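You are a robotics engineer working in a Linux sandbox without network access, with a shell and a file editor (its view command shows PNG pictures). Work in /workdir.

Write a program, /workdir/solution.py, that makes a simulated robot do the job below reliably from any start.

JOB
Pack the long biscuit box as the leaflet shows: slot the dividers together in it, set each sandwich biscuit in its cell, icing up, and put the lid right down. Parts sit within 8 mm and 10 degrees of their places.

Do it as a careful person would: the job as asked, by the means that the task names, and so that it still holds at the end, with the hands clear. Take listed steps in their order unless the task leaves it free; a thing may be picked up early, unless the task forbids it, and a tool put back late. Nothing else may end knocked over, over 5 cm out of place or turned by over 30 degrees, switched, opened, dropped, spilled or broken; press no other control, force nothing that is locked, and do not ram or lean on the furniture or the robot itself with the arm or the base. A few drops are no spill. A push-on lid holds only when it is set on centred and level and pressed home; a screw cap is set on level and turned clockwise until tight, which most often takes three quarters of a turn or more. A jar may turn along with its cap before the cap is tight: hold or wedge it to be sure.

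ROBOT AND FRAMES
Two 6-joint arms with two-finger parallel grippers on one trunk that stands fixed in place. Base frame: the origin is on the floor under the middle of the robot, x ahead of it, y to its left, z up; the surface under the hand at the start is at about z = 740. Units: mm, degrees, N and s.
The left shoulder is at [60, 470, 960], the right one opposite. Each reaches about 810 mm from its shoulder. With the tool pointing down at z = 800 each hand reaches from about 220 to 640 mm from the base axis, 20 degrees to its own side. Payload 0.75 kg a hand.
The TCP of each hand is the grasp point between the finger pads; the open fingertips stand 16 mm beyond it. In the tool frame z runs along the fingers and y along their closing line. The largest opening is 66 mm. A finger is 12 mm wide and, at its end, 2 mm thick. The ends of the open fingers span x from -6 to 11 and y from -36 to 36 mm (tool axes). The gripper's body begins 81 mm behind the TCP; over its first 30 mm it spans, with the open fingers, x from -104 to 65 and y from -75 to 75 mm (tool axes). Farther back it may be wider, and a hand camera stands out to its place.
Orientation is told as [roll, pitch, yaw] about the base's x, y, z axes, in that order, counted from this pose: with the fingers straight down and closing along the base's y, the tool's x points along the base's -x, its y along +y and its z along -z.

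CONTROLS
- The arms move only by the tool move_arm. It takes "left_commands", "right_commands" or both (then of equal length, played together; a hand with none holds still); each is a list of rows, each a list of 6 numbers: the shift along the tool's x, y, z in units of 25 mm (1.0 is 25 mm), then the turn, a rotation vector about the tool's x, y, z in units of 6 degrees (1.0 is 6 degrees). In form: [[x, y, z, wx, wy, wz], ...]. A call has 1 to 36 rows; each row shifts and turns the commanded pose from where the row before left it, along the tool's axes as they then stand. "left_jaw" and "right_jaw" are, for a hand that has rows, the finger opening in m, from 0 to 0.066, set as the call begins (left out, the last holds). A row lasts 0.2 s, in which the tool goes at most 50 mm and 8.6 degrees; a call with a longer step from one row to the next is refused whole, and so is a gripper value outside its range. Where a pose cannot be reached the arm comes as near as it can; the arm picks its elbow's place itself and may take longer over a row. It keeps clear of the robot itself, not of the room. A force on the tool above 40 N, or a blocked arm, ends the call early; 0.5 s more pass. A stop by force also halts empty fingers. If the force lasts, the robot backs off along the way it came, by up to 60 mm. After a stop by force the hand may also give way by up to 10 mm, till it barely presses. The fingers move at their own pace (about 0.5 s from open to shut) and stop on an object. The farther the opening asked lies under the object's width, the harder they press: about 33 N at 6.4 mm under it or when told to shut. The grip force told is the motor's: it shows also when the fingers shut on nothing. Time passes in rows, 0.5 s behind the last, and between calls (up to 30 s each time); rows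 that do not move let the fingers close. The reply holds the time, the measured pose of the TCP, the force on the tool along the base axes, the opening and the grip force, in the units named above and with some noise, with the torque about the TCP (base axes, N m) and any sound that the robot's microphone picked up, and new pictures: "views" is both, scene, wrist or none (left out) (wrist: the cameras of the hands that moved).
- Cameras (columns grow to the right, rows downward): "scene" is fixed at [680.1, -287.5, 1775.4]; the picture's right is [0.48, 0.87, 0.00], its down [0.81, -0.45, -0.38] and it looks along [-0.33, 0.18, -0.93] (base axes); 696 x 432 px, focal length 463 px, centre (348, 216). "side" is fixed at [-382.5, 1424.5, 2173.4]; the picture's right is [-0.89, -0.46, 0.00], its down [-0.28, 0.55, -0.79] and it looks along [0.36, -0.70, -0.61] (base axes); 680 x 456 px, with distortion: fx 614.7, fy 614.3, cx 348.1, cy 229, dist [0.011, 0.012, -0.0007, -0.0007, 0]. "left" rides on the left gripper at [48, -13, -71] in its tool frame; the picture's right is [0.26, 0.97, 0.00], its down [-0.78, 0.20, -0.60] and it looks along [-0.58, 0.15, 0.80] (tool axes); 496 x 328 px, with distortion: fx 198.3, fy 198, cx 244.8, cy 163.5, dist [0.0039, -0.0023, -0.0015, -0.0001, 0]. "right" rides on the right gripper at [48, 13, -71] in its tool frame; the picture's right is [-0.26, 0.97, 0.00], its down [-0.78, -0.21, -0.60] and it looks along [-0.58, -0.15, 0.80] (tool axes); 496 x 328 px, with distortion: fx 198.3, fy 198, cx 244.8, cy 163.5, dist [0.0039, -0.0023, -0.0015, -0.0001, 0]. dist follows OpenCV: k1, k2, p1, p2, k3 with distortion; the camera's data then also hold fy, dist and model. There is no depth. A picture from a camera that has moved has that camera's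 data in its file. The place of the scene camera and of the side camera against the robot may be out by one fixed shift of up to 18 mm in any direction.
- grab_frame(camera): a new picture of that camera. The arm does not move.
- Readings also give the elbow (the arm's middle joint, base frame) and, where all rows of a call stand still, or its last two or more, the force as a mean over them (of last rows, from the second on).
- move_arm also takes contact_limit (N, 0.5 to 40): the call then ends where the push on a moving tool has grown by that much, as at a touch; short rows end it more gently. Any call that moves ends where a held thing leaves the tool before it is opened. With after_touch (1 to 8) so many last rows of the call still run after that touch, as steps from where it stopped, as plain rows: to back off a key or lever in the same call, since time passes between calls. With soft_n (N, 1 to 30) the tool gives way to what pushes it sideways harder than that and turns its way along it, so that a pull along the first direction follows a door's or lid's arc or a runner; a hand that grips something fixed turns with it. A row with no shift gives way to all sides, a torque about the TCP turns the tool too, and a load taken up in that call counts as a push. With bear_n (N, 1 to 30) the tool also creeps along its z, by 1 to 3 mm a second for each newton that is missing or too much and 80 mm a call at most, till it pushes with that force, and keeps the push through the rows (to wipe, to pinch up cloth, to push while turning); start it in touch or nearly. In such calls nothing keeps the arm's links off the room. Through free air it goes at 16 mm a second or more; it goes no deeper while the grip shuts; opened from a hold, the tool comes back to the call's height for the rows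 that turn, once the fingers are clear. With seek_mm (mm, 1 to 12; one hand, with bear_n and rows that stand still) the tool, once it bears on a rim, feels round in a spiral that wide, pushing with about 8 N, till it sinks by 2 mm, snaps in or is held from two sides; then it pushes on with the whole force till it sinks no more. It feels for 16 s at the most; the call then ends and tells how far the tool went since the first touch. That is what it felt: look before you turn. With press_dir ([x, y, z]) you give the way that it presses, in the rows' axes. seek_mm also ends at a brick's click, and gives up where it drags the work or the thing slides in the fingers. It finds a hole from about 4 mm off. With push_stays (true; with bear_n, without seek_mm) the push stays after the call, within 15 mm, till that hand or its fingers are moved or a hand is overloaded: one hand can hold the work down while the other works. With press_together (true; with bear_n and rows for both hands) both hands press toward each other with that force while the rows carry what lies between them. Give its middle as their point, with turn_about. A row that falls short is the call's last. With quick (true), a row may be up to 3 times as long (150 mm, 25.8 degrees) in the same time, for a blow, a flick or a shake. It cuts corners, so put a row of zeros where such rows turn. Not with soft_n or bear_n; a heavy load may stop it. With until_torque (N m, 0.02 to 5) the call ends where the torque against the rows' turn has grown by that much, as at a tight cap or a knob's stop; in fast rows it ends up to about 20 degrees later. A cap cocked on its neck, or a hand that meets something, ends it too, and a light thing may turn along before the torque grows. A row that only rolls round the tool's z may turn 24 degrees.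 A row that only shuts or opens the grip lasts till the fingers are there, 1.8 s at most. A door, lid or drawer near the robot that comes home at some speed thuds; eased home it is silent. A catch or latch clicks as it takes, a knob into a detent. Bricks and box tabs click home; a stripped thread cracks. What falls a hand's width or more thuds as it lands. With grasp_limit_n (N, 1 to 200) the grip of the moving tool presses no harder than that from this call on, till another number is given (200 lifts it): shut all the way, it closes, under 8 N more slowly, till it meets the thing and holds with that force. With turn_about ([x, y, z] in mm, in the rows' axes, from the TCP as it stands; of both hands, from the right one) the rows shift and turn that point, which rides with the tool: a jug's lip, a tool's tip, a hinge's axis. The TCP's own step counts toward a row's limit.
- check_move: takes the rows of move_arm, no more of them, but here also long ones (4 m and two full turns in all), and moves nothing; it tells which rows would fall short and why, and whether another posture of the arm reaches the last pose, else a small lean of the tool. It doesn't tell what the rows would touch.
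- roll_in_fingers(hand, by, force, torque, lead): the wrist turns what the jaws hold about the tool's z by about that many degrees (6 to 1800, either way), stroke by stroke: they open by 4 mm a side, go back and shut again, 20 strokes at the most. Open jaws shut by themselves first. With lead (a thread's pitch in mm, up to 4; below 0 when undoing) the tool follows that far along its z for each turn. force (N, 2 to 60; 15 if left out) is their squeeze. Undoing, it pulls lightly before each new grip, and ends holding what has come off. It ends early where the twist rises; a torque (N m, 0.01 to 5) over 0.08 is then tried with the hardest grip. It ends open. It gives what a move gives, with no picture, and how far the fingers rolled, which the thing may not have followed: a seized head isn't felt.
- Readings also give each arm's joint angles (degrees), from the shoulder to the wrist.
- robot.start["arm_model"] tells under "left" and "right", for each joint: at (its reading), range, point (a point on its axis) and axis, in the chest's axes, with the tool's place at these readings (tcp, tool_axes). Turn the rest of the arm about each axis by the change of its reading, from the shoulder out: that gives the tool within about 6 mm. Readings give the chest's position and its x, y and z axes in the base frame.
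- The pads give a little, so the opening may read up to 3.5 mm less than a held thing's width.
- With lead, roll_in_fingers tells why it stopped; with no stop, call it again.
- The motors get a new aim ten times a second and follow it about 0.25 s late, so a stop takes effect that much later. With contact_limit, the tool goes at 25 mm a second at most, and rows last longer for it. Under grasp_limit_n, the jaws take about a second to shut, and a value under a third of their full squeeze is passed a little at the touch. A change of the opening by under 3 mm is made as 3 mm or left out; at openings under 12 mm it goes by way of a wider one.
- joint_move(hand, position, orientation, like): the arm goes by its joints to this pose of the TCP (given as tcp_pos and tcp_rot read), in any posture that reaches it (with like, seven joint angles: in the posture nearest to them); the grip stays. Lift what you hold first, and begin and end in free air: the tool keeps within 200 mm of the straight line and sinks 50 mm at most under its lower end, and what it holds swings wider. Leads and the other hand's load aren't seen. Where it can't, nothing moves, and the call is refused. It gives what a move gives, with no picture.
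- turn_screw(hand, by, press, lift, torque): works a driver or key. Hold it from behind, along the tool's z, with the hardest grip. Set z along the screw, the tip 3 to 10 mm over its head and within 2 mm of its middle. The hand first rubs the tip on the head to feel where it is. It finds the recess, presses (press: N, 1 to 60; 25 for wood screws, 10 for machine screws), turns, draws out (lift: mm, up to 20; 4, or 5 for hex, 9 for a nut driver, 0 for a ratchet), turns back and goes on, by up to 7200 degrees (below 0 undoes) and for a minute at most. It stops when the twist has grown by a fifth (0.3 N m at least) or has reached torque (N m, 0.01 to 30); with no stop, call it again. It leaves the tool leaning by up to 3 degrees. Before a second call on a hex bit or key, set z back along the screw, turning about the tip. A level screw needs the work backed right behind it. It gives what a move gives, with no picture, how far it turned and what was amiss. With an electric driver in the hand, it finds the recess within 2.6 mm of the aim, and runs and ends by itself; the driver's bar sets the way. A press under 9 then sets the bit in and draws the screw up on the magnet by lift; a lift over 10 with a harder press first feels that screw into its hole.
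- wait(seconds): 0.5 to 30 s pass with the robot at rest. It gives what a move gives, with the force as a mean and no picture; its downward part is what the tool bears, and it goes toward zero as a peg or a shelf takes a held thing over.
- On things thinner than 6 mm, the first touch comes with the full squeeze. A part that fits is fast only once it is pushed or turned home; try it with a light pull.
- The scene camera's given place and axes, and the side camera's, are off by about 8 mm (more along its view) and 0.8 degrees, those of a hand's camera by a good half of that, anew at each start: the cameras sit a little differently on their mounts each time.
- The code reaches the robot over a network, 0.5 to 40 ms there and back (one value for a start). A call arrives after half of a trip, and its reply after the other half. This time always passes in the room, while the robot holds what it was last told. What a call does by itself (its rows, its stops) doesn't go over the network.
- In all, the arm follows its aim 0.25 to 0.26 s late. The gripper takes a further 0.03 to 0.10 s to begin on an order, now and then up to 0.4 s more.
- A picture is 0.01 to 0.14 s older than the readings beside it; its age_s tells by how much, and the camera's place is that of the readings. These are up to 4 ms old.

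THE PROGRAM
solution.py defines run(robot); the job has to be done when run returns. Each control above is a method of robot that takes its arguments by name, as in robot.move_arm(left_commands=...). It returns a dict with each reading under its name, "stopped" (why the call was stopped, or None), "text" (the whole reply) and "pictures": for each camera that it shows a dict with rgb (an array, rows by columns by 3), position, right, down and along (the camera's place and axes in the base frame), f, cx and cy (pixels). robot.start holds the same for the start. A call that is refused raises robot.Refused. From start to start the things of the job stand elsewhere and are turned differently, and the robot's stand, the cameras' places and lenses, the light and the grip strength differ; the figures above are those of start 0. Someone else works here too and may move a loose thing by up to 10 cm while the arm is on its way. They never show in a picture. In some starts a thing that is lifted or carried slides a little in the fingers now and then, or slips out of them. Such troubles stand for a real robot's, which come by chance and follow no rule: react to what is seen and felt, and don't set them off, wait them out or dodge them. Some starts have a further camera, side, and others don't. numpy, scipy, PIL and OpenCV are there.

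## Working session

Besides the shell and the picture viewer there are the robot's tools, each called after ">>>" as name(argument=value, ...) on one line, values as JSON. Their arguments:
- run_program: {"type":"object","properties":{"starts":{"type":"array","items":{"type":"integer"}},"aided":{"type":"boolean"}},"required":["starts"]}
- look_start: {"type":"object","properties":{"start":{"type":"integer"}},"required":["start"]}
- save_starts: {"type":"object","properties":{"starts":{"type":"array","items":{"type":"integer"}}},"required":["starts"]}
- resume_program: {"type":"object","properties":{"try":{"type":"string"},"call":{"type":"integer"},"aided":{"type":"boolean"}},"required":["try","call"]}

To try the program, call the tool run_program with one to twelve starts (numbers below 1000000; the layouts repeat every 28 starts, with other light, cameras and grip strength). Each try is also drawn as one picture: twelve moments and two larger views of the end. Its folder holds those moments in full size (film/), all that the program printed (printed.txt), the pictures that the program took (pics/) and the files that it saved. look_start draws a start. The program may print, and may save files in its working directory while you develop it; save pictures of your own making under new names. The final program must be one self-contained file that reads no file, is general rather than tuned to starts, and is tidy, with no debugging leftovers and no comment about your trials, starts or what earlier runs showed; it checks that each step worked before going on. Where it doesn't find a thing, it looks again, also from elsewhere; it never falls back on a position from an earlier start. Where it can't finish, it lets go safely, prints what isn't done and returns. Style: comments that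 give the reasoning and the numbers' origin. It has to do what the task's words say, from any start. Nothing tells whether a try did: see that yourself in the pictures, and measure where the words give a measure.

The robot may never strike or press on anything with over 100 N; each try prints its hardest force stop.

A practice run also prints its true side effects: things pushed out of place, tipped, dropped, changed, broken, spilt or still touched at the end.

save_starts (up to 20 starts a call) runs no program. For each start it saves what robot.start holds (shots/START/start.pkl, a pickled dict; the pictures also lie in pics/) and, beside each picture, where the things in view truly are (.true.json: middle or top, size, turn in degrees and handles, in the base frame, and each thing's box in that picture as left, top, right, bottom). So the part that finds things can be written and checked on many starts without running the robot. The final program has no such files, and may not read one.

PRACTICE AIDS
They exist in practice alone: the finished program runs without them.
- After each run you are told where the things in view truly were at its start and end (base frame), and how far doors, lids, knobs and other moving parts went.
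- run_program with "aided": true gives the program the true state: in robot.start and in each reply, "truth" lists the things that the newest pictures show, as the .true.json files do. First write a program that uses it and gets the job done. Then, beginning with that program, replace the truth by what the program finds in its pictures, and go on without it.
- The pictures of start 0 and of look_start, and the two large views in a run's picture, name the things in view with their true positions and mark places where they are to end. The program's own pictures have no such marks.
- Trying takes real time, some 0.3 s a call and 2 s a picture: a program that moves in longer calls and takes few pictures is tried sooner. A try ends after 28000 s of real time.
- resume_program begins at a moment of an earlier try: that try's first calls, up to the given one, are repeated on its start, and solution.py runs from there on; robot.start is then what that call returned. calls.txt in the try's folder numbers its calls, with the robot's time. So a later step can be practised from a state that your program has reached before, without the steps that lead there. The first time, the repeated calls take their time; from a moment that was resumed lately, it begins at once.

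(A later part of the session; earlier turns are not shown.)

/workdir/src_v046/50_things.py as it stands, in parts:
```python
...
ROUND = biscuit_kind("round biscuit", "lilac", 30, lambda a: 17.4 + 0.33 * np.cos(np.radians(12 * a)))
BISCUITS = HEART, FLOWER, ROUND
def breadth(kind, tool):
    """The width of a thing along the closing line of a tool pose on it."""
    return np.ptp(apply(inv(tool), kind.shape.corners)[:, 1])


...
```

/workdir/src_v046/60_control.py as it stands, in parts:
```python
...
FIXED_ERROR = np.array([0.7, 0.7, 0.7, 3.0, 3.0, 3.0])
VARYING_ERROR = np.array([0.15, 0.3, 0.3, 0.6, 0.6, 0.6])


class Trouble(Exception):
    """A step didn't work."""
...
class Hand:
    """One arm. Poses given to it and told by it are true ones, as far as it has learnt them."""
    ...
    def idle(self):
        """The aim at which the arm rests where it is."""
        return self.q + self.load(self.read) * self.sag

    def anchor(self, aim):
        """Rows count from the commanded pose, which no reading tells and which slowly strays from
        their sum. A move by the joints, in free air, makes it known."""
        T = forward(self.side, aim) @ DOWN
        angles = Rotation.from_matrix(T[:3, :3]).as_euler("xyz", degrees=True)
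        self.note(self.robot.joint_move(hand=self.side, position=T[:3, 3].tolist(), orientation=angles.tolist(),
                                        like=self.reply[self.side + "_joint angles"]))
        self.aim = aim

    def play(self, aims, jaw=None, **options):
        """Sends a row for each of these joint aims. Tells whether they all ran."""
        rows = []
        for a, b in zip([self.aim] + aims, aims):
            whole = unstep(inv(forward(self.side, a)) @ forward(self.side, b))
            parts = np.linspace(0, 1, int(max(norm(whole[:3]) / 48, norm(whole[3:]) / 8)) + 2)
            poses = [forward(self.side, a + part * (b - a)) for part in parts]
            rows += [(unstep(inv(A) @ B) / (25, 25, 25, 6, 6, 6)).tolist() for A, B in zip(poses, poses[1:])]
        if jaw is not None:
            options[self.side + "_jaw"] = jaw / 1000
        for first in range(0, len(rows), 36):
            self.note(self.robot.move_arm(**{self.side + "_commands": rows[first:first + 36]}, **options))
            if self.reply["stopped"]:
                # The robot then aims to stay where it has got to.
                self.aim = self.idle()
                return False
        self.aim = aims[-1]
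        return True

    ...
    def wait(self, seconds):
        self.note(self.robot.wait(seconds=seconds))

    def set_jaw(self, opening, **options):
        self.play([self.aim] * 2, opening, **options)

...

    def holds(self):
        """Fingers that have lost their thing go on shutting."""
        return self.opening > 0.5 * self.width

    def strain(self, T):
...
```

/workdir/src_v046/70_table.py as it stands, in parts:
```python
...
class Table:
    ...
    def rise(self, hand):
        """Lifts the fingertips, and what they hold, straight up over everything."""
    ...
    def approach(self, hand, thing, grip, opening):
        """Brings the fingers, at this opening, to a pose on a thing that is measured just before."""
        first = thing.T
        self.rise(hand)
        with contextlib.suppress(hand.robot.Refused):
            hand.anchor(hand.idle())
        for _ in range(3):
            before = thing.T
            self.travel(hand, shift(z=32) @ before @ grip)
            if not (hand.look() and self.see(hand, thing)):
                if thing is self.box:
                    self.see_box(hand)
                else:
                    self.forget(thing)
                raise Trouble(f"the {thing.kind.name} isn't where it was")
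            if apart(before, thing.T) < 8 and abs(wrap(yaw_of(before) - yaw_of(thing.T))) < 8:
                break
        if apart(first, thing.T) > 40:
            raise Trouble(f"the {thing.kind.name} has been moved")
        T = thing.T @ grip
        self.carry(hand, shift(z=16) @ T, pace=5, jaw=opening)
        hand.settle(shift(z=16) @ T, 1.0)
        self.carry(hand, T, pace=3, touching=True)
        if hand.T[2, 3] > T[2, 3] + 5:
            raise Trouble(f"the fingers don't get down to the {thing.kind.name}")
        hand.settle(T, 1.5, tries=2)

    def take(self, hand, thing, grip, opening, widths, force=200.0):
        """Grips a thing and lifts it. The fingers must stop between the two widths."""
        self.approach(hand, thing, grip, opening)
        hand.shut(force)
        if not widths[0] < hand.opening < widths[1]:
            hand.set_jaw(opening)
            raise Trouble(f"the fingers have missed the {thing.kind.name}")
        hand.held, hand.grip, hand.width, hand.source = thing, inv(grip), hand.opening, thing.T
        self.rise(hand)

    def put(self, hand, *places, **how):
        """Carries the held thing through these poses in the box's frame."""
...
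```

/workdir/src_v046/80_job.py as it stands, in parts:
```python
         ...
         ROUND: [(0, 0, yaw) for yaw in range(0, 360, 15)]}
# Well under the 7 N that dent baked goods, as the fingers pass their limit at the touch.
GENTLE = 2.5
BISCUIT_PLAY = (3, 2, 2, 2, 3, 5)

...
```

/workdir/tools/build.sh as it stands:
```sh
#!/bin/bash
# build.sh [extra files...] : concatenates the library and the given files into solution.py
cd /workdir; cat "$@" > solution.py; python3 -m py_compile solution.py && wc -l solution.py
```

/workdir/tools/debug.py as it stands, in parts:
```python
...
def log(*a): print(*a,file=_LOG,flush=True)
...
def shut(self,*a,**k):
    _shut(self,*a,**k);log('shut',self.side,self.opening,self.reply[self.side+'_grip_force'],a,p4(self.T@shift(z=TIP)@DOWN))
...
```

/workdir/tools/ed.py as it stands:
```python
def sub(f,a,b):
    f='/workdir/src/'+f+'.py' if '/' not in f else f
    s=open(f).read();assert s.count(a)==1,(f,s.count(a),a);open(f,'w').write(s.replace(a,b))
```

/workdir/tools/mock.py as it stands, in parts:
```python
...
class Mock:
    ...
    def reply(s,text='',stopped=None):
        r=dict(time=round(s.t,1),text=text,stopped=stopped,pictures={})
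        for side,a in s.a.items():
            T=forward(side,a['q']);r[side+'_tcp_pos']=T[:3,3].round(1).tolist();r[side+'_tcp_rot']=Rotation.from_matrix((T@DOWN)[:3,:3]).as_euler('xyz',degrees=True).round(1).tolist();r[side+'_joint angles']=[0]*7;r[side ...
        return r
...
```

```bash
cd /workdir && cat tools/x_grip.py; echo ------; cat tools/gr.py; echo ------; cat tools/debug.py; echo -----; cat tools/sum.sh; cat tools/ed.py; ls runs | tail -20
```

```text
def run(robot):
    out=open('grips.txt','w')
    table=Table(robot);table.get_bearings();take_stock(table);hand=table.left
    things=sorted([t for k in BISCUITS for t in table.loose(k)],key=lambda t:(t.kind.name,t.T[0,3]))
    for i,b in enumerate(things):
        try:
            leans=(0,) if i%2==0 else (28,)
            if b.kind is ROUND: leans=(14,) if i%2==0 else (28,)
            c,(x,y,yaw,lean)=min((max(hand.strain(shift(z=z)@b.T@pinch(x,y,16,yaw,l)) for z in (0,48))+(l-leans[0])**2/10,(x,y,yaw,l)) for (x,y,yaw) in HOLDS[b.kind] for l in range(0,50,7))
            w=breadth(b.kind,pinch(x,y,16,yaw,lean));s=[]
            for dz in (-8,-4,-2,0,2):
                for dx in (0,-3,3):
                    G=pinch(x,y,BISCUIT_HEIGHT-4+dz,yaw,lean);G=pose(turn('z',yaw)[:3,0]*dx)@G
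                    table.carry(hand,shift(z=28-dz)@b.T@G,pace=30 if not s else 8,jaw=OPEN) if s else table.travel(hand,shift(z=32)@b.T@G)
                    hand.look();table.see(hand,b);T=b.T@G
                    table.carry(hand,T,pace=4,touching=True,jaw=w+17);e=(inv(b.T@turn('z',yaw))[:3,:3]@(apply(hand.T,(0,0,TIP))-apply(T,(0,0,TIP)))).round(1).tolist()
                    hand.set_jaw(0,grasp_limit_n=3.2);hand.wait(2.5)
                    s.append([dz,dx,e,round(w-hand.opening,1),hand.squeeze])
                    hand.set_jaw(w+17,grasp_limit_n=200)
            print(repr((b.kind.name[0],b.T[:2,3].round().tolist(),round(float(w),1),lean,s)).replace('np.float64',''),file=out,flush=True);table.rise(hand)
        except Trouble as t: print(t)
------
import sys,glob
for f in sorted(glob.glob(f'/workdir/runs/{sys.argv[1]}*/grips.txt')):
    print(f)
    for l in open(f):
        n,p,w,lean,s=eval(l);print(n,p,w,'lean',lean,' | '.join(f"{d}: "+' '.join(f"{a[3]:.1f}/{a[4]:.0f}" for a in sorted(s) if a[0]==d) for d in sorted({a[0] for a in s})),'ez',round(sum(a[2][2] for a in s)/15,1))
------

# ---- debug ----
import pickle, os, sys, time
np.set_printoptions(suppress=True,precision=2,linewidth=200)
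_fit=fit_outline;DBG=dict(n=0,tag='',ims={},on=True)
def _draw(view,placed,others,label,sc=1.5):
    im=cv2.resize((255*(view.rgb[...,::-1]/255)**.8).astype(np.uint8),None,fx=sc,fy=sc,interpolation=cv2.INTER_CUBIC)
    for i,(s,T) in enumerate(placed):
        p,t=s.outline(view,T,others+placed[:i]+placed[i+1:])
        if not len(p): continue
        px,out=normals(view,T,p,t);off,cl=find_edges(view,s.colour,px,out,2)
        for (u,v),o,c in zip(px,off,cl): cv2.circle(im,(int((u+.5)*sc),int((v+.5)*sc)),1,(0,255,0) if c>.25 and abs(o)<1 else (255,0,0),-1)
    im=im[::-1,::-1].copy();cv2.putText(im,label,(4,18),0,.55,(0,255,255),1);return im
_LOG=open('log.txt','w');_robot=[None]
def log(*a): print(*a,file=_LOG,flush=True)
def fit_outline(view,place,sigma,others=lambda x:[],reaches=(12,6,3,2),start=None):
    f=_fit(view,place,sigma,others,reaches,start);pl=place(f.x)
    if pl[0][0].colour!='dark':
        DBG['n']+=1;name=[k.name for k in globals().values() if isinstance(k,Kind) and k.shape is pl[0][0]]
        label=f"{DBG['n']} {sys._getframe(1).f_code.co_name} {name[0] if name else ''} m{f.matched} s{f.share:.2f}"
        log('   fit',label,'pic',DBG.get('pic'),'' if len(f.x)==10 else f.x)
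        DBG['ims'][DBG['n']]=cv2.imencode('.jpg',_draw(view,pl,others(f.x),label),[1,85])[1]
    return f
_look=Hand.look
def look(self):
    v=_look(self);DBG['pic']=DBG.get('pic',0)+1
    DBG.setdefault('looks',[]).append(dict(side=self.side,q=self.q,offset=self.offset,mount=self.mount,opening=self.opening,grip=self.grip,held=self.held and self.held.kind.name,time=self.reply.get('time'),truth=self.reply.get('truth'),
        picture={k:(cv2.imencode('.png',np.asarray(x,np.uint8))[1] if k=='rgb' else x) for k,x in self.reply['pictures'][self.side].items()}))
    log(f"look {DBG['pic']} {self.side} t={self.reply.get('time')} open {self.opening} sq {self.squeeze}",p4(self.T@shift(z=TIP)@DOWN));return v
Hand.look=look
_loc=Hand.locate
def locate(self,thing,*a,**k):
    r=_loc(self,thing,*a,**k)
    if r: log('      ->',thing.kind.name,p4(thing.T),'off',self.offset)
    return r
Hand.locate=locate
_play=Hand.play
def play(self,*a,**k):
    r=_play(self,*a,**k)
    if not r: log('PLAY STOPPED',self.reply['stopped'],[l for l in self.reply['text'].split('\n') if 'reach' in l])
    s=[l for l in self.reply['text'].split('\n') if any(w in l for w in('sound','heard','thud','click','crack'))]
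    if s: log('SOUND',self.reply['time'],s)
    return r
Hand.play=play
_move=Hand.move
def move(self,*goals,**k):
    q0,T0,lag=self.q,self.T,np.c_[self.sag,TRAIL];r=_move(self,*goals,**k);g=goals[-1]
    DBG.setdefault('moves',[]).append(dict(side=self.side,q0=q0,q=self.q,aim=self.aim,want=joints(self.side,g)-self.offset,lag=lag,k=k,T0=T0,T=self.T,goal=g,held=self.held and self.held.kind.name,by=sys._getframe(1).f_code.co_name))
    tip=lambda T:apply(T,(0,0,TIP))
    log('      mv',self.side[0],'by',tip(g)-tip(T0),'err',tip(self.T)-tip(g),'str',round(stretch(self.side,g)),'sag',self.sag);return r
Hand.move=move
_shut=Hand.shut
def shut(self,*a,**k):
    _shut(self,*a,**k);log('shut',self.side,self.opening,self.reply[self.side+'_grip_force'],a,p4(self.T@shift(z=TIP)@DOWN))
Hand.shut=shut
_insp=Table.inspect
def inspect(self,hand,*a,**k):
    g=hand.grip;r=_insp(self,hand,*a,**k);log('   IN BOX' if k.get('box',True) else '   LOW',hand.held.kind.name,p4(r))
    DBG.setdefault('insp',[]).append(dict(pic=DBG['pic'],kind=hand.held.kind.name,box=self.box.T,prior=g,grip=hand.grip,T=hand.T,found=r,low=not k.get('box',True),source=hand.source,parts=[(p.kind.name,p.T) for p in self.packed()]));return r
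Table.inspect=inspect
_meas=Table.measure
def measure(self,hand,part,*a,**k):
    r=_meas(self,hand,part,*a,**k);log('   MEASURED',part.kind.name,None if r is None else p4(inv(part.seat)@r));return r
Table.measure=measure
_ti=Trouble.__init__
def ti(self,*a): log('TROUBLE',*a);_ti(self,*a)
Trouble.__init__=ti
def p4(T):
    y=yaw_of(T);l=unstep(turn('z',-y)@T);return f'[{T[0,3]:.1f} {T[1,3]:.1f} {T[2,3]:.1f}] yaw {y:.2f} tilt {l[3]:.2f} {l[4]:.2f}'
_run=run
def run(robot):
    try: _run(robot)
    except Exception:
        import traceback;log(traceback.format_exc());print(traceback.format_exc()[-600:])
    finally: pickle.dump(DBG,open('dbg.pkl','wb'))
-----
#!/bin/bash
# sum.sh run... : condensed log
for r in "$@"; do echo "== $r"; grep 'IN BOX\|MEASURED\|TROUBLE\|SOUND\|STOPPED\|^shut\|Error' /workdir/runs/$r/log.txt | cut -c1-110 | sed 's/ divider//; s/ biscuit//; s/   IN BOX/IN/; s/   MEASURED/=>/; s/^shut \([a-z]\)[a-z]* \([0-9.]* [0-9.]*\).*/shut \1 \2/; s/ yaw//; s/ tilt//'; done
def sub(f,a,b):
    f='/workdir/src/'+f+'.py' if '/' not in f else f
    s=open(f).read();assert s.count(a)==1,(f,s.count(a),a);open(f,'w').write(s.replace(a,b))
046_start126
047_start90
048_start90
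049_start90
050_start92
051_start92
052_start92
053_start92
054_start118
054_start92
mock0
mock1
mock14
mock17
mock18
mock19
mock22
mock3
mock5
mock9
```

```bash
cd /workdir && cat src/40_hand.py src/50_things.py
```

```text
# ---------------------------------------------------------------------------------------------
# The hand. Its finger was triangulated in the hand's camera at several openings: a wedge with a
# knuckle behind it. y counts outward from half the opening.
# ---------------------------------------------------------------------------------------------

TIP = 18.7
WEDGE = np.array([(x, y, z) for xs, ys, z in (((-3.4, 6.7), (0.15, 1.35), TIP),
                                              ((-19.9, 16.8), (4.45, 21.9), -30.0))
                  for x in xs for y in ys])
KNUCKLE = np.array([(x, y, z) for x, z in ((14.4, -29.4), (24.3, -42.3), (26.3, -49), (14.8, -66.5),
                                           (-21, -30), (-21, -75)) for y in (5.1, 26.1)])


def on_finger(points, side, opening):
    return (np.asarray(points) + (0, opening / 2, 0)) * (1, side, 1)


def finger(side, opening):
    """The three edges round a fingertip that the hand's camera sees against the background."""
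    wedge = on_finger(WEDGE, side, opening)
    points, tangents = [], []
    for a, b, parts in ((0, 4, np.linspace(0.03, 0.6, 16)), (3, 7, np.linspace(0.03, 0.5, 16)),
                        (0, 2, np.linspace(0.25, 0.75, 4))):
        points += [wedge[a] + (wedge[b] - wedge[a]) * part for part in parts]
        tangents += [(wedge[b] - wedge[a]) / norm(wedge[b] - wedge[a])] * len(parts)
    return Contour("dark", wedge, np.array(points), np.array(tangents), wedge.mean(axis=0))


def hide_fingers(view, mount, opening):
    """Marks the pixels that the hand's own fingers cover."""
    mask = np.zeros(view.rgb.shape[:2], np.uint8)
    for piece, side in itertools.product((WEDGE, KNUCKLE), (1, -1)):
        corners = apply(inv(mount), on_finger(piece, side, opening))
        corners[:, 2] = np.maximum(corners[:, 2], 3.0)
        cv2.fillConvexPoly(mask, cv2.convexHull((view.project(corners) * 8).astype(np.int32)), 1, shift=3)
    view.hidden = cv2.dilate(mask, np.ones((3, 3), np.uint8)).astype(np.float32)


def find_mount(view, nominal, opening):
    """The camera's true pose in the tool's frame, from where the fingers show; None if they don't.

    The mount is out by some 4 mm and half a degree, so the search starts from several places.
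    """
    view.hidden[:] = 0
    fingers = [finger(side, opening) for side in (1, -1)]
    fits = [fit_outline(view, lambda x: [(f, inv(nominal @ step(x))) for f in fingers],
                        [4, 4, 5, 0.4, 0.4, 0.4], reaches=(12, 8, 4, 2, 2), start=start + (0, 0, 0, 0))
            for start in ((0, 0), (5, 0), (-5, 0), (0, 5), (0, -5))]
    best = max(fits, key=lambda fit: fit.matched)
    return (nominal @ step(best.x), best.share)

# ---------------------------------------------------------------------------------------------
# The things, as measured in the hands' cameras. Each has its origin under its middle, with z up,
# y along the box and x toward the box's back.
# ---------------------------------------------------------------------------------------------

RIM, FLOOR = 34.4, 3.6
CARD_HEIGHT = 26.0
PITCH = 52.0
LID_HEIGHT = 18.5
BISCUIT_HEIGHT = 20.5
MAT, TRAY = TABLE + 6, TABLE + 4


def frame(half_width, half_length, breadth, bottom, inner_bottom, top):
    """Four mitred walls."""
    corners = [(1, 1), (1, -1), (-1, -1), (-1, 1)]
    return [np.array([(sx * (half_width - inward), sy * (half_length - inward), z)
                      for sx, sy in (corners[i], corners[i - 1])
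                      for inward, z in ((0, bottom), (0, top), (breadth, inner_bottom), (breadth, top))])
            for i in range(4)]


def ring(half_width, half_length):
    return [(sx * half_width, sy * half_length) for sx, sy in ((1, 1), (1, -1), (-1, -1), (-1, 1), (1, 1))]


class Kind:
    """What one sort of thing looks like, and the turn (period) that leaves it the same.

    For search(), its colour shows at the heights levels along the lines on, and not along the
    lines off.
    """

    def __init__(self, name, shape, period, levels, on, off):
        self.name, self.shape, self.period = name, shape, period
        self.levels, self.on, self.off = levels, on, off
        self.radius = norm(shape.corners[:, :2]).max()


def biscuit_kind(name, colour, period, radius):
    """A biscuit is known by its icing, whose radius is given over the angle from the back."""
    angles = np.arange(-177.5, 180, 5)
    rim = np.c_[np.cos(np.radians(angles)), np.sin(np.radians(angles)), 0 * angles] * radius(angles)[:, None]
    tangents = np.roll(rim, -1, axis=0) - np.roll(rim, 1, axis=0)
    tangents /= norm(tangents)[:, None]
    # The baked part stands out by 1.3 mm round the icing, whose rim lies 1 mm under its top.
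    body = np.vstack([1.07 * rim[::6], 1.07 * rim[::6] + (0, 0, BISCUIT_HEIGHT)])
    rim[:, 2] = BISCUIT_HEIGHT - 1
    shape = Contour(colour, body, rim, tangents, rim + np.cross((0, 0, 1), tangents), dome=1.9)
    loop = np.vstack([rim, rim[:1]])[:, :2]
    return Kind(name, shape, period, [BISCUIT_HEIGHT], [0.4 * loop, 0.75 * loop], [1.35 * loop])


BOX = Kind("box", Shape("pink", frame(53.5, 131.5, 2.5, 0, FLOOR, RIM)), 180, [RIM - 2, RIM - 16],
           [ring(52, 130)], [ring(42, 120), ring(62, 140)])
RIBBON = [block(-57, 57, -8, 8, LID_HEIGHT, LID_HEIGHT + 1), block(-19, 19, -25, 25, LID_HEIGHT, LID_HEIGHT + 15)]
LID = Kind("lid", Shape("pink", frame(57, 135, 2, 0, 0, LID_HEIGHT)
                        + frame(57, 135, 10.3, LID_HEIGHT - 1.5, LID_HEIGHT - 1.5, LID_HEIGHT), RIBBON),
           180, [LID_HEIGHT], [ring(52, 130)], [ring(36, 114), ring(68, 146)])
ZIGZAG = np.array([(-50, 127), (0, 127), (0, -127), (50, -127)])
LONG = Kind("long divider", Shape("card", [block(-1, 1, -128, 128, 0, CARD_HEIGHT),
                                           block(-50, 0, 126, 128, 0, CARD_HEIGHT),
                                           block(0, 50, -128, -126, 0, CARD_HEIGHT)]),
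            180, [CARD_HEIGHT - 2, CARD_HEIGHT - 12], [ZIGZAG], [ZIGZAG + 9, ZIGZAG - 9])
SHORT = Kind("short divider", Shape("card", [block(-50, 50, -1, 1, 0, CARD_HEIGHT)]),
             180, [CARD_HEIGHT - 2, CARD_HEIGHT - 12], [[(-48, 0), (48, 0)]],
             [[(-48, 9), (48, 9)], [(-48, -9), (48, -9)], [(57, 0), (90, 0)], [(-57, 0), (-90, 0)]])
HEART = biscuit_kind("heart", "rose", 360, lambda a: np.interp(
    np.abs(a), np.arange(0, 181, 10), [10.0, 12.0, 16.2, 18.9, 20.5, 21.1, 20.6, 19.4, 17.9, 16.3, 14.8,
                                       13.7, 13.05, 12.8, 12.8, 13.2, 13.9, 15.2, 16.8]))
FLOWER = biscuit_kind("flower", "green", 60, lambda a: 14.65 + 3.55 * np.abs(np.sin(np.radians(3 * a))) ** 1.4)
ROUND = biscuit_kind("round biscuit", "lilac", 30, lambda a: 17.4 + 0.33 * np.cos(np.radians(12 * a)))
BISCUITS = HEART, FLOWER, ROUND


def breadth(kind, tool):
    """The width of a thing along the closing line of a tool pose on it."""
    return np.ptp(apply(inv(tool), kind.shape.corners)[:, 1])


class Thing:
    """A thing at the pose T, whose height may be out by level_doubt. Once packed, it has a seat."""

    def __init__(self, kind, T, level_doubt=0.5):
        self.kind, self.T, self.level_doubt, self.seat = kind, T, level_doubt, None


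def facing(kind, T, yaw):
    """Of the poses in which a thing looks just as at T, the one turned nearest to yaw."""
    return T @ turn("z", yaw + wrap(yaw_of(T) - yaw, kind.period) - yaw_of(T))


def search(view, kind, base, middle, radius, grid=2.0):
    """Likely poses of a kind of thing that stands on the level base, the best first.

    The picture is laid flat at each of the kind's levels. Only over the thing's footprint does
    its colour show at all of them, and that map is matched with the footprint at every turn.
    """
    half = int((kind.radius + 45) / grid)
    steps = np.arange(-2 * (half + int(radius / grid)), 2 * (half + int(radius / grid)) + 1) * grid / 2
    x, y = np.meshgrid(middle[0] + steps, middle[1] + steps, indexing="ij")
    pixels = [view.pixels(np.stack([x, y, 0 * x + base + z], axis=-1)) for z in kind.levels]
    seen = np.all([view.shows(p) for p in pixels], axis=0).astype(np.float32)
    colour = np.min([sample(view.share(kind.shape.colour), p) for p in pixels], axis=0) * seen
    slack = 3 if kind.radius < 30 else 5
    maps = cv2.dilate(colour, np.ones((slack, slack), np.uint8))[::2, ::2], colour[::2, ::2]
    seen = np.ascontiguousarray(seen[::2, ::2])
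    yaws = np.arange(0, kind.period, min(np.degrees(4.0 / kind.radius), 10)) - kind.period / 2
    best, best_yaw = -1.0, 0.0
    for yaw in yaws:
        means = []
        for lines, image in zip((kind.on, kind.off), maps):
            stencil = np.zeros((2 * half + 1, 2 * half + 1), np.float32)
            cv2.polylines(stencil, [np.round((np.array(line) @ turn("z", yaw)[:2, :2].T / grid + half)[:, ::-1])
                                    .astype(np.int32) for line in lines], False, 1.0)
            total, visible = (cv2.matchTemplate(np.ascontiguousarray(m), stencil / stencil.sum(), cv2.TM_CCORR)
                              for m in (image * seen, seen))
            # A thing that is partly out of sight is judged by the part that shows.
            means.append(total / np.maximum(visible, 0.6))
        score = means[0] - 1.5 * means[1]
        best, best_yaw = np.maximum(best, score), np.where(score > best, yaw, best_yaw)
    peaks = np.argwhere((best == cv2.dilate(best, np.ones((21, 21), np.uint8))) & (best > 0.15))
    found = [(best[i, j], flat(x[2 * (i + half), 0], y[0, 2 * (j + half)], base, best_yaw[i, j])) for i, j in peaks]
    return sorted(found, key=lambda f: -f[0])
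```

```bash
cd /workdir && ls runs/052_start92; cat runs/052_start92/grips.txt | cut -c1-900; head -60 runs/052_start92/calls.txt | tail -5; grep -n "grasp_limit" runs/052_start92/calls.txt | head -20 | cut -c1-250
```

```text
calls.txt
film
film.png
grips.txt
pics
printed.txt
solution.py
('2.5f', [315.0, 287.0], 34.5, [[1.0, 37.0, 1.3, True, 33.8, 0.0, 34.0, 0.9, 33.6, 0.1, 33.8, 0.5], [1.6, 35.9, 0.9, True, 32.1, 0.9, 32.1, 1.3, 32.1, 0.6, 32.1, 1.3], [2.2, 35.1, 0.9, False, 32.5, 1.2, 32.5, 0.8, 32.3, 0.8, 32.3, 0.8], [1.0, 36.3, 0.9, False, 32.7, 0.9, 32.5, 0.7, 32.5, 0.4, 32.5, 1.4], [1.6, 36.5, 0.9, False, 31.4, 1.4, 31.4, 1.4, 31.4, 1.5, 31.4, 1.1], [2.2, 35.3, 0.9, True, 31.5, 1.6, 31.5, 0.8, 31.5, 0.6, 31.5, 0.9], [1.0, 36.7, 0.9, False, 32.9, 0.7, 32.9, 1.2, 32.9, 1.3, 32.9, 1.3], [1.6, 35.9, 0.9, True, 32.1, 1.3, 32.1, 0.7, 32.1, 1.3, 32.1, 0.6], [2.2, 35.1, 0.9, True, 31.5, 1.4, 31.5, 1.5, 31.5, 0.6, 31.5, 0.8], [1.0, 36.5, 0.9, False, 32.9, 0.8, 32.7, 0.4, 32.7, 0.7, 32.7, 0.5], [1.6, 35.7, 0.9, False, 31.9, 0.9, 31.9, 1.1, 31.9, 1.1, 31.9, 1.1], [2.2, 35.9, 1.2, True, 32.1, 1.0, 32.1, 0.4, 32.1, 0.2, 32.1, 0.7]])
('5f', [331.0, 223.0], 34.5, [[1.0, 37.0, 1.5, True, 33.2, 1.0, 33.2, 1.1, 33.2, 1.1, 33.2, 0.9], [1.6, 36.3, 1.2, True, 32.7, 1.1, 32.7, 1.1, 32.7, 0.8, 32.7, 1.7], [2.2, 35.7, 1.3, True, 31.9, 0.1, 32.1, 0.9, 32.1, 1.0, 32.1, 0.8], [1.0, 37.2, 0.9, False, 33.2, 0.6, 33.2, 0.0, 33.2, 0.4, 33.2, 0.6], [1.6, 36.3, 1.0, True, 32.5, 0.1, 32.5, 0.8, 32.5, 1.2, 32.5, 1.1], [2.2, 35.5, 0.9, True, 31.7, 1.2, 31.7, 1.2, 31.7, 1.0, 31.7, 0.9], [1.0, 36.9, 1.0, True, 33.1, 0.5, 33.1, 0.6, 33.1, 0.3, 33.1, 0.7], [1.6, 35.9, 0.9, True, 32.3, 0.6, 32.1, 1.2, 32.3, 0.9, 32.1, 1.6], [2.2, 35.1, 1.1, True, 31.5, 1.1, 31.5, 1.1, 31.5, 1.5, 31.5, 1.5], [1.0, 36.7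, 1.0, False, 32.9, 0.5, 32.9, 1.2, 32.9, 0.8, 32.9, 0.5], [1.6, 35.7, 0.9, True, 32.1, 1.2, 32.1, 1.3, 32.1, 0.9, 32.1, 1.6], [2.2, 35.1, 1.0, True, 31.5, 1.1, 31.5, 1.3, 31.5, 1.6, 31.5, 1.2]])
('7.5f', [394.0, 240.0], 34.5, [[1.0, 36.5, 1.1, True, 33.2, 0.0, 33.4, 0.2, 33.4, 0.8, 33.4, 0.2], [1.6, 36.5, 0.9, True, 31.9, 1.0, 31.7, 1.2, 31.7, 1.3, 31.7, 1.7], [2.2, 35.7, 1.2, True, 31.5, 1.4, 31.5, 1.5, 31.5, 2.1, 31.5, 1.2], [1.0, 36.5, 1.0, False, 31.9, 1.9, 31.7, 0.7, 31.7, 1.1, 31.7, 1.2], [1.6, 35.7, 0.9, True, 31.5, 2.2, 31.4, 0.8, 31.4, 0.9, 31.4, 1.5], [2.2, 35.3, 1.1, True, 32.1, 0.1, 32.3, 0.5, 32.3, 0.4, 32.3, 0.3], [1.0, 36.3, 1.0, False, 33.4, 1.5, 33.4, 0.3, 33.4, 0.4, 33.4, 0.8], [1.6, 36.5, 1.0, False, 31.4, 1.7, 31.2, 1.2, 31.2, 2.1, 31.2, 1.1], [2.2, 35.1, 0.9, True, 31.0, 1.6, 30.8, 0.9, 30.8, 1.2, 30.8, 1.0], [1.0, 36.7, 0.9, False, 33.8, 0.1, 33.8, 1.1, 33.8, 0.1, 33.8, 0.3], [1.6, 35.9, 0.9, False, 31.4, 1.5, 31.2, 1.4, 34.0, 0.1, 34.0, 0.0], [2.2, 36.1, 1.4, False, 32.1, 0.5, 32.5, 1.6, 32.5, 1.0, 32.5, 0.8]])
('12f', [474.0, 193.0], 34.5, [[1.0, 37.0, 1.0, True, 33.2, 0.3, 33.2, 0.9, 33.2, 0.2, 33.2, 1.3], [1.6, 36.3, 1.2, True, 32.5, 1.4, 32.3, 1.2, 32.3, 1.4, 32.3, 1.4], [2.2, 35.5, 1.1, True, 31.7, 2.0, 31.7, 1.4, 31.7, 1.5, 31.7, 2.1], [1.0, 36.7, 0.9, True, 32.5, 1.8, 32.5, 1.3, 32.5, 1.2, 32.5, 1.0], [1.6, 36.5, 1.2, True, 32.9, 1.2, 32.9, 1.1, 32.9, 0.9, 32.9, 1.2], [2.2, 35.7, 1.2, True, 31.5, 2.1, 31.5, 2.1, 31.5, 1.7, 31.5, 2.1], [1.0, 36.7, 1.0, True, 32.5, 1.3, 32.5, 1.3, 32.5, 1.3, 32.5, 1.1], [1.6, 36.5, 1.2, True, 32.9, 0.8, 32.9, 1.2, 32.9, 1.6, 32.9, 1.1], [2.2, 35.7, 1.2, True, 31.9, 1.8, 31.9, 1.5, 31.9, 1.9, 31.9, 1.6], [1.0, 37.0, 1.2, True, 33.2, 1.1, 33.2, 1.3, 33.2, 0.8, 33.2, 0.9], [1.6, 36.3, 1.2, True, 32.5, 1.3, 32.5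, 0.8, 32.5, 0.9, 32.5, 1.3], [2.2, 35.5, 1.1, True, 31.7, 1.1, 31.7, 2.1, 31.7, 1.1, 31.7, 1.9]])
('200h', [348.0, 158.0], 34.5, [[1.0, 36.7, 1.6, True, 32.5, 1.2, 32.5, 1.6, 32.5, 1.6, 32.5, 1.3], [1.6, 36.5, 1.2, True, 32.9, 0.9, 32.9, 1.5, 32.9, 1.1, 32.9, 1.1], [2.2, 35.9, 0.7, True, 30.0, 4.2, 29.4, 21.6, 32.3, 0.4, 32.5, 0.1], [1.0, 36.5, 0.9, False, 33.4, 0.1, 33.4, 0.1, 33.4, 0.1, 33.4, 0.1], [1.6, 36.5, 1.0, False, 32.5, 0.6, 32.5, 0.1, 32.5, 0.3, 32.5, 0.4], [2.2, 35.5, 1.0, False, 32.7, 0.2, 32.7, 0.1, 32.7, 0.5, 32.7, 0.9], [1.0, 36.7, 1.4, False, 33.6, 0.1, 33.6, 0.0, 33.6, 0.1, 33.6, 0.0], [1.6, 36.7, 0.9, False, 32.7, 0.2, 32.7, 0.1, 32.7, 0.5, 32.7, 0.7], [2.2, 35.7, 0.9, False, 30.6, 2.4, 33.4, 0.1, 33.4, 0.0, 33.4, 0.1], [1.0, 36.5, 0.9, False, 33.4, 0.1, 33.4, 0.1, 33.4, 0.1, 33.4, 0.2], [1.6, 36.5, 1.0, False, 32.5, 0.3, 32.5, 0.2, 32.5, 0.4, 32.5, 0.3], [2.2, 35.5, 1.0, False, 32.7, 0.7, 32.7, 0.3, 32.7, 0.1, 32.7, 0.4]])
('2.5h', [381.0, 302.0], 34.5, [[1.0, 36.7, 1.3, True, 33.1, 0.7, 32.9, 1.4, 32.9, 1.5, 32.9, 1.3], [1.6, 35.9, 1.6, True, 34.0, 0.1, 33.1, 0.1, 33.2, 0.9, 33.2, 0.7], [2.2, 35.1, 1.1, True, 32.3, 1.1, 32.3, 1.6, 32.3, 1.1, 32.3, 0.7], [1.0, 36.3, 0.9, True, 32.7, 1.3, 32.7, 0.8, 32.7, 1.2, 32.7, 0.8], [1.6, 36.7, 1.3, True, 32.5, 0.0, 32.7, 0.3, 32.7, 0.2, 32.7, 0.5], [2.2, 35.5, 1.4, True, 31.9, 0.1, 32.1, 0.1, 32.1, 0.7, 32.1, 0.3], [1.0, 37.2, 0.9, False, 33.2, 0.3, 33.2, 0.3, 33.2, 0.9, 33.2, 0.4], [1.6, 36.3, 1.0, True, 32.5, 1.1, 32.5, 0.4, 32.5, 0.6, 32.5, 0.2], [2.2, 35.5, 1.4, True, 32.5, 0.0, 32.7, 0.3, 32.7, 0.6, 32.7, 0.9], [1.0, 36.7, 0.9, False, 33.6, 0.1, 33.6, 0.2, 33.6, 1.1, 33.6, 0.4], [1.6, 35.7, 1.0, True, 32.9, 0.9, 32.9, 0.5, 32.9, 0.2, 32.9, 0.4], [2.2, 35.7, 1.2, True, 32.1, 0.8, 32.1, 0.9, 31.9, 0.5, 31.9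, 0.8]])
('5h', [413.0, 174.0], 34.5, [[1.0, 37.0, 1.0, True, 33.4, 1.3, 33.4, 7.5, 33.8, 0.0, 33.8, 0.2], [1.6, 35.9, 1.0, True, 32.1, 0.9, 32.1, 1.1, 32.1, 0.9, 32.1, 1.2], [2.2, 35.1, 0.9, True, 26.2, 11.7, 32.1, 0.6, 32.1, 1.0, 32.1, 0.2], [1.0, 37.2, 0.9, False, 33.2, 0.0, 33.2, 0.1, 33.2, 0.0, 33.2, 0.2], [1.6, 36.3, 1.0, False, 32.3, 0.9, 32.3, 0.4, 32.3, 0.2, 32.3, 0.6], [2.2, 35.3, 1.0, False, 31.5, 0.4, 31.5, 0.7, 31.4, 0.0, 31.4, 1.1], [1.0, 36.5, 0.9, False, 32.5, 0.7, 32.5, 0.7, 32.5, 0.0, 32.5, 0.3], [1.6, 36.5, 0.9, False, 33.4, 0.1, 33.4, 0.0, 33.4, 0.1, 33.4, 0.1], [2.2, 35.5, 0.9, False, 31.7, 0.4, 31.7, 0.6, 31.7, 0.0, 31.7, 0.2], [1.0, 36.7, 0.9, False, 32.7, 0.4, 32.9, 0.3, 32.9, 0.9, 32.9, 0.2], [1.6, 35.7, 0.9, False, 31.9, 0.9, 31.9, 0.2, 31.9, 0.5, 31.9, 0.1], [2.2, 35.9, 1.0, False, 31.9, 0.5, 31.9, 0.4, 31.9, 0.6, 31.9, 0.0]])
('7.5h', [445.0, 319.0], 34.5, [[1.0, 37.0, 1.2, True, 32.7, 1.4, 32.7, 1.6, 32.7, 1.5, 32.7, 1.6], [1.6, 36.7, 0.9, False, 32.5, 2.7, 32.1, 1.5, 32.1, 1.5, 32.1, 1.7], [2.2, 35.3, 1.2, True, 33.2, 0.0, 26.4, 12.8, 32.5, 0.8, 32.5, 0.2], [1.0, 36.5, 0.9, False, 33.4, 0.0, 33.4, 0.1, 33.4, 0.1, 33.4, 0.0], [1.6, 36.5, 1.0, False, 33.4, 0.0, 33.4, 0.1, 33.4, 0.0, 33.4, 0.1], [2.2, 35.5, 0.9, False, 30.6, 2.0, 33.4, 0.0, 33.4, 0.2, 33.4, 0.1], [1.0, 36.5, 0.9, False, 33.4, 0.2, 33.4, 0.0, 33.4, 0.0, 33.4, 0.1], [1.6, 36.5, 0.9, False, 33.4, 0.0, 33.4, 0.2, 33.4, 0.1, 33.4, 0.1], [2.2, 35.3, 0.9, False, 30.8, 2.0, 33.4, 0.1, 33.4, 0.1, 33.4, 0.0], [1.0, 36.5, 0.9, False, 33.4, 0.1, 33.4, 0.0, 33.4, 0.1, 33.4, 0.0], [1.6, 36.5, 0.9, False, 33.4, 0.0, 33.4, 0.1, 33.4, 0.1, 33.4, 0.0], [2.2, 35.3, 1.0, False, 30.6, 1.9, 33.4, 0.0, 33.4, 0.1, 33.4, 0.0]])
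('12r', [522.0, 273.0], 36.6, [[1.0, 39.0, 1.5, True, 34.8, 1.2, 34.6, 0.8, 34.6, 0.9, 34.6, 1.4], [1.6, 38.6, 1.6, True, 35.0, 1.3, 35.0, 1.3, 35.0, 0.6, 35.0, 1.3], [2.2, 37.8, 1.1, True, 33.8, 0.9, 33.8, 1.8, 33.8, 1.3, 33.8, 1.4], [1.0, 38.8, 0.8, True, 35.1, 0.3, 35.3, 0.8, 35.3, 0.4, 35.3, 1.0], [1.6, 38.4, 1.5, False, 34.6, 0.0, 34.8, 0.8, 34.8, 0.8, 34.8, 0.4], [2.2, 37.6, 0.9, False, 33.1, 1.8, 32.9, 1.2, 32.9, 1.4, 32.9, 1.5], [1.0, 38.8, 1.0, False, 35.7, 0.0, 35.7, 0.2, 35.7, 0.0, 35.7, 0.0], [1.6, 37.8, 1.0, False, 35.0, 0.5, 35.0, 1.1, 35.0, 0.2, 35.0, 0.5], [2.2, 38.0, 1.5, True, 34.2, 0.1, 34.2, 0.7, 34.2, 0.7, 34.2, 0.9], [1.0, 39.1, 0.9, False, 35.3, 1.0, 35.3, 1.0, 35.3, 1.0, 35.3, 0.6], [1.6, 38.4, 0.9, False, 33.2, 2.2, 36.1, 0.1, 36.1, 0.0, 36.1, 0.0], [2.2, 38.2, 0.9, False, 34.4, 0.6, 34.4, 1.0, 34.4, 0.7, 34.4, 0.8]])
('200r', [538.0, 208.0], 36.6, [[1.0, 39.0, 1.5, True, 35.0, 1.0, 35.0, 1.2, 35.0, 0.9, 35.0, 0.9], [1.6, 38.0, 0.8, True, 33.6, 2.4, 33.6, 1.6, 33.6, 2.0, 33.6, 2.0], [2.2, 37.6, 0.8, True, 32.5, 2.9, 29.1, 13.1, 34.6, 0.1, 34.6, 0.1], [1.0, 38.6, 0.9, False, 35.7, 0.3, 35.7, 0.3, 35.7, 0.5, 35.7, 0.6], [1.6, 38.8, 0.9, False, 34.8, 0.2, 34.8, 0.2, 34.8, 0.6, 34.8, 0.5], [2.2, 37.8, 1.0, False, 32.9, 2.0, 32.7, 1.3, 32.7, 0.7, 32.7, 1.3], [1.0, 38.6, 1.0, False, 35.5, 0.1, 35.5, 0.0, 35.5, 0.1, 35.5, 0.1], [1.6, 38.6, 1.0, False, 34.8, 0.6, 34.8, 1.1, 34.8, 0.5, 34.8, 0.9], [2.2, 37.8, 0.9, False, 32.9, 1.5, 32.7, 1.1, 32.7, 1.2, 32.7, 1.6], [1.0, 38.6, 0.9, False, 35.5, 0.0, 35.5, 0.0, 35.5, 0.1, 35.5, 0.0], [1.6, 38.6, 0.9, False, 34.8, 0.9, 34.8, 0.1, 34.8, 0.8, 34.8, 0.6], [2.2, 37.8, 1.4, False, 32.7, 1.5, 32.7, 0.9, 32.7, 0.7, 32.7, 1.0]])
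56 83.2 s move_arm
57 84.1 s move_arm
58 85.1 s wait
59 86.1 s wait
60 87.1 s wait
```

```bash
cd /workdir && cat > /tmp/e1.py <<'EOF'
exec(open('tools/ed.py').read())
sub('60_control','''    def holds(self):
        """Fingers that have lost their thing go on shutting."""
        return self.opening > 0.5 * self.width
''','''    def squeezes(self, count):
        """The present reading of the grip's force and later ones, each with some 0.35 N of noise."""
        for i in range(count):
            if i:
                self.wait(0.5)
            yield self.squeeze

    def nip(self, width, wide):
        """Takes a soft thing of about this width with 1 to 2 N; tells whether that worked.

        Told to shut, the fingers hunt for their limit in jerks, which may dent. So they are sent to
        just under the width in one least step, 3 mm, and farther each time that they hardly press.
        """
        for opening in width - np.array([1.5, 2.2, 2.9, 3.6, 4.3]):
            self.set_jaw(opening + 3.2, grasp_limit_n=200)
            self.set_jaw(opening, grasp_limit_n=GENTLE)
            self.wait(1.5)
            # Fingers that have overshot by half a step go back by a whole one.
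            if np.mean(list(self.squeezes(4))) > 0.7 and self.opening > opening - 1.3:
                return True
            self.set_jaw(wide, grasp_limit_n=200)
        return False

    def holds(self):
        """Fingers that have lost their thing go on shutting, once they are told to."""
        if self.held.kind in BISCUITS and not any(squeeze > 0.35 for squeeze in self.squeezes(6)):
            self.shut(GENTLE)
        return self.opening > 0.5 * self.width
''')
sub('60_control','''VARYING_ERROR = np.array([0.15, 0.3, 0.3, 0.6, 0.6, 0.6])
''','''VARYING_ERROR = np.array([0.15, 0.3, 0.3, 0.6, 0.6, 0.6])
# Well under the 7 N that dent baked goods, as the fingers pass their limit at the touch.
GENTLE = 2.5
''')
sub('80_job','''# Well under the 7 N that dent baked goods, as the fingers pass their limit at the touch.
GENTLE = 2.5
''','')
sub('70_table','''        hand.shut(force)
        if not widths[0]''','''        if not (thing.kind in BISCUITS and hand.nip(breadth(thing.kind, grip) - 1.2 * (thing.kind is ROUND), opening)):
            hand.shut(force)
        if not widths[0]''')
sub('70_table','''hand.opening, thing.T
        self.rise(hand)
''','''hand.opening, thing.T
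        self.rise(hand)
        hand.regain()
''')
sub('70_table','''        with contextlib.suppress(hand.robot.Refused):
            hand.anchor(hand.idle())
        for _ in range(3):
            before''','''        hand.regain(always=True)
        for _ in range(3):
            before''')
sub('60_control','''        self.aim = aim

''','''        self.aim, self.adrift = aim, False

    def regain(self, always=False):
        """anchor() where the arm is, if a call has been stopped since the last time."""
        if always or self.adrift:
            with contextlib.suppress(self.robot.Refused):
                self.anchor(self.idle())

''')
sub('60_control','''                self.aim = self.idle()
                return False''','''                self.aim, self.adrift = self.idle(), True
                return False''')
EOF
python3 /tmp/e1.py && cat >> tools/debug.py <<'EOF'
if hasattr(Hand,'nip'):
    _nip=Hand.nip;_sj=Hand.set_jaw;_wt=Hand.wait;TR=[None]
    def sj(self,o,**k):
        _sj(self,o,**k)
        if TR[0] is not None: TR[0].append(f"|{o:.1f}{'!' if self.reply['stopped'] else ''}>{self.opening}/{self.squeeze}")
    def wt(self,s):
        _wt(self,s)
        if TR[0] is not None: TR[0].append(f"{self.opening}/{self.squeeze}")
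    def nip(self,w,wide):
        TR[0]=[];r=_nip(self,w,wide);log('nip',self.side[0],f'{w:.1f}',r,' '.join(TR[0]));TR[0]=None;return r
    Hand.nip,Hand.set_jaw,Hand.wait=nip,sj,wt
EOF
tools/build.sh src/*.py tools/debug.py
```

```text
1701 solution.py
```

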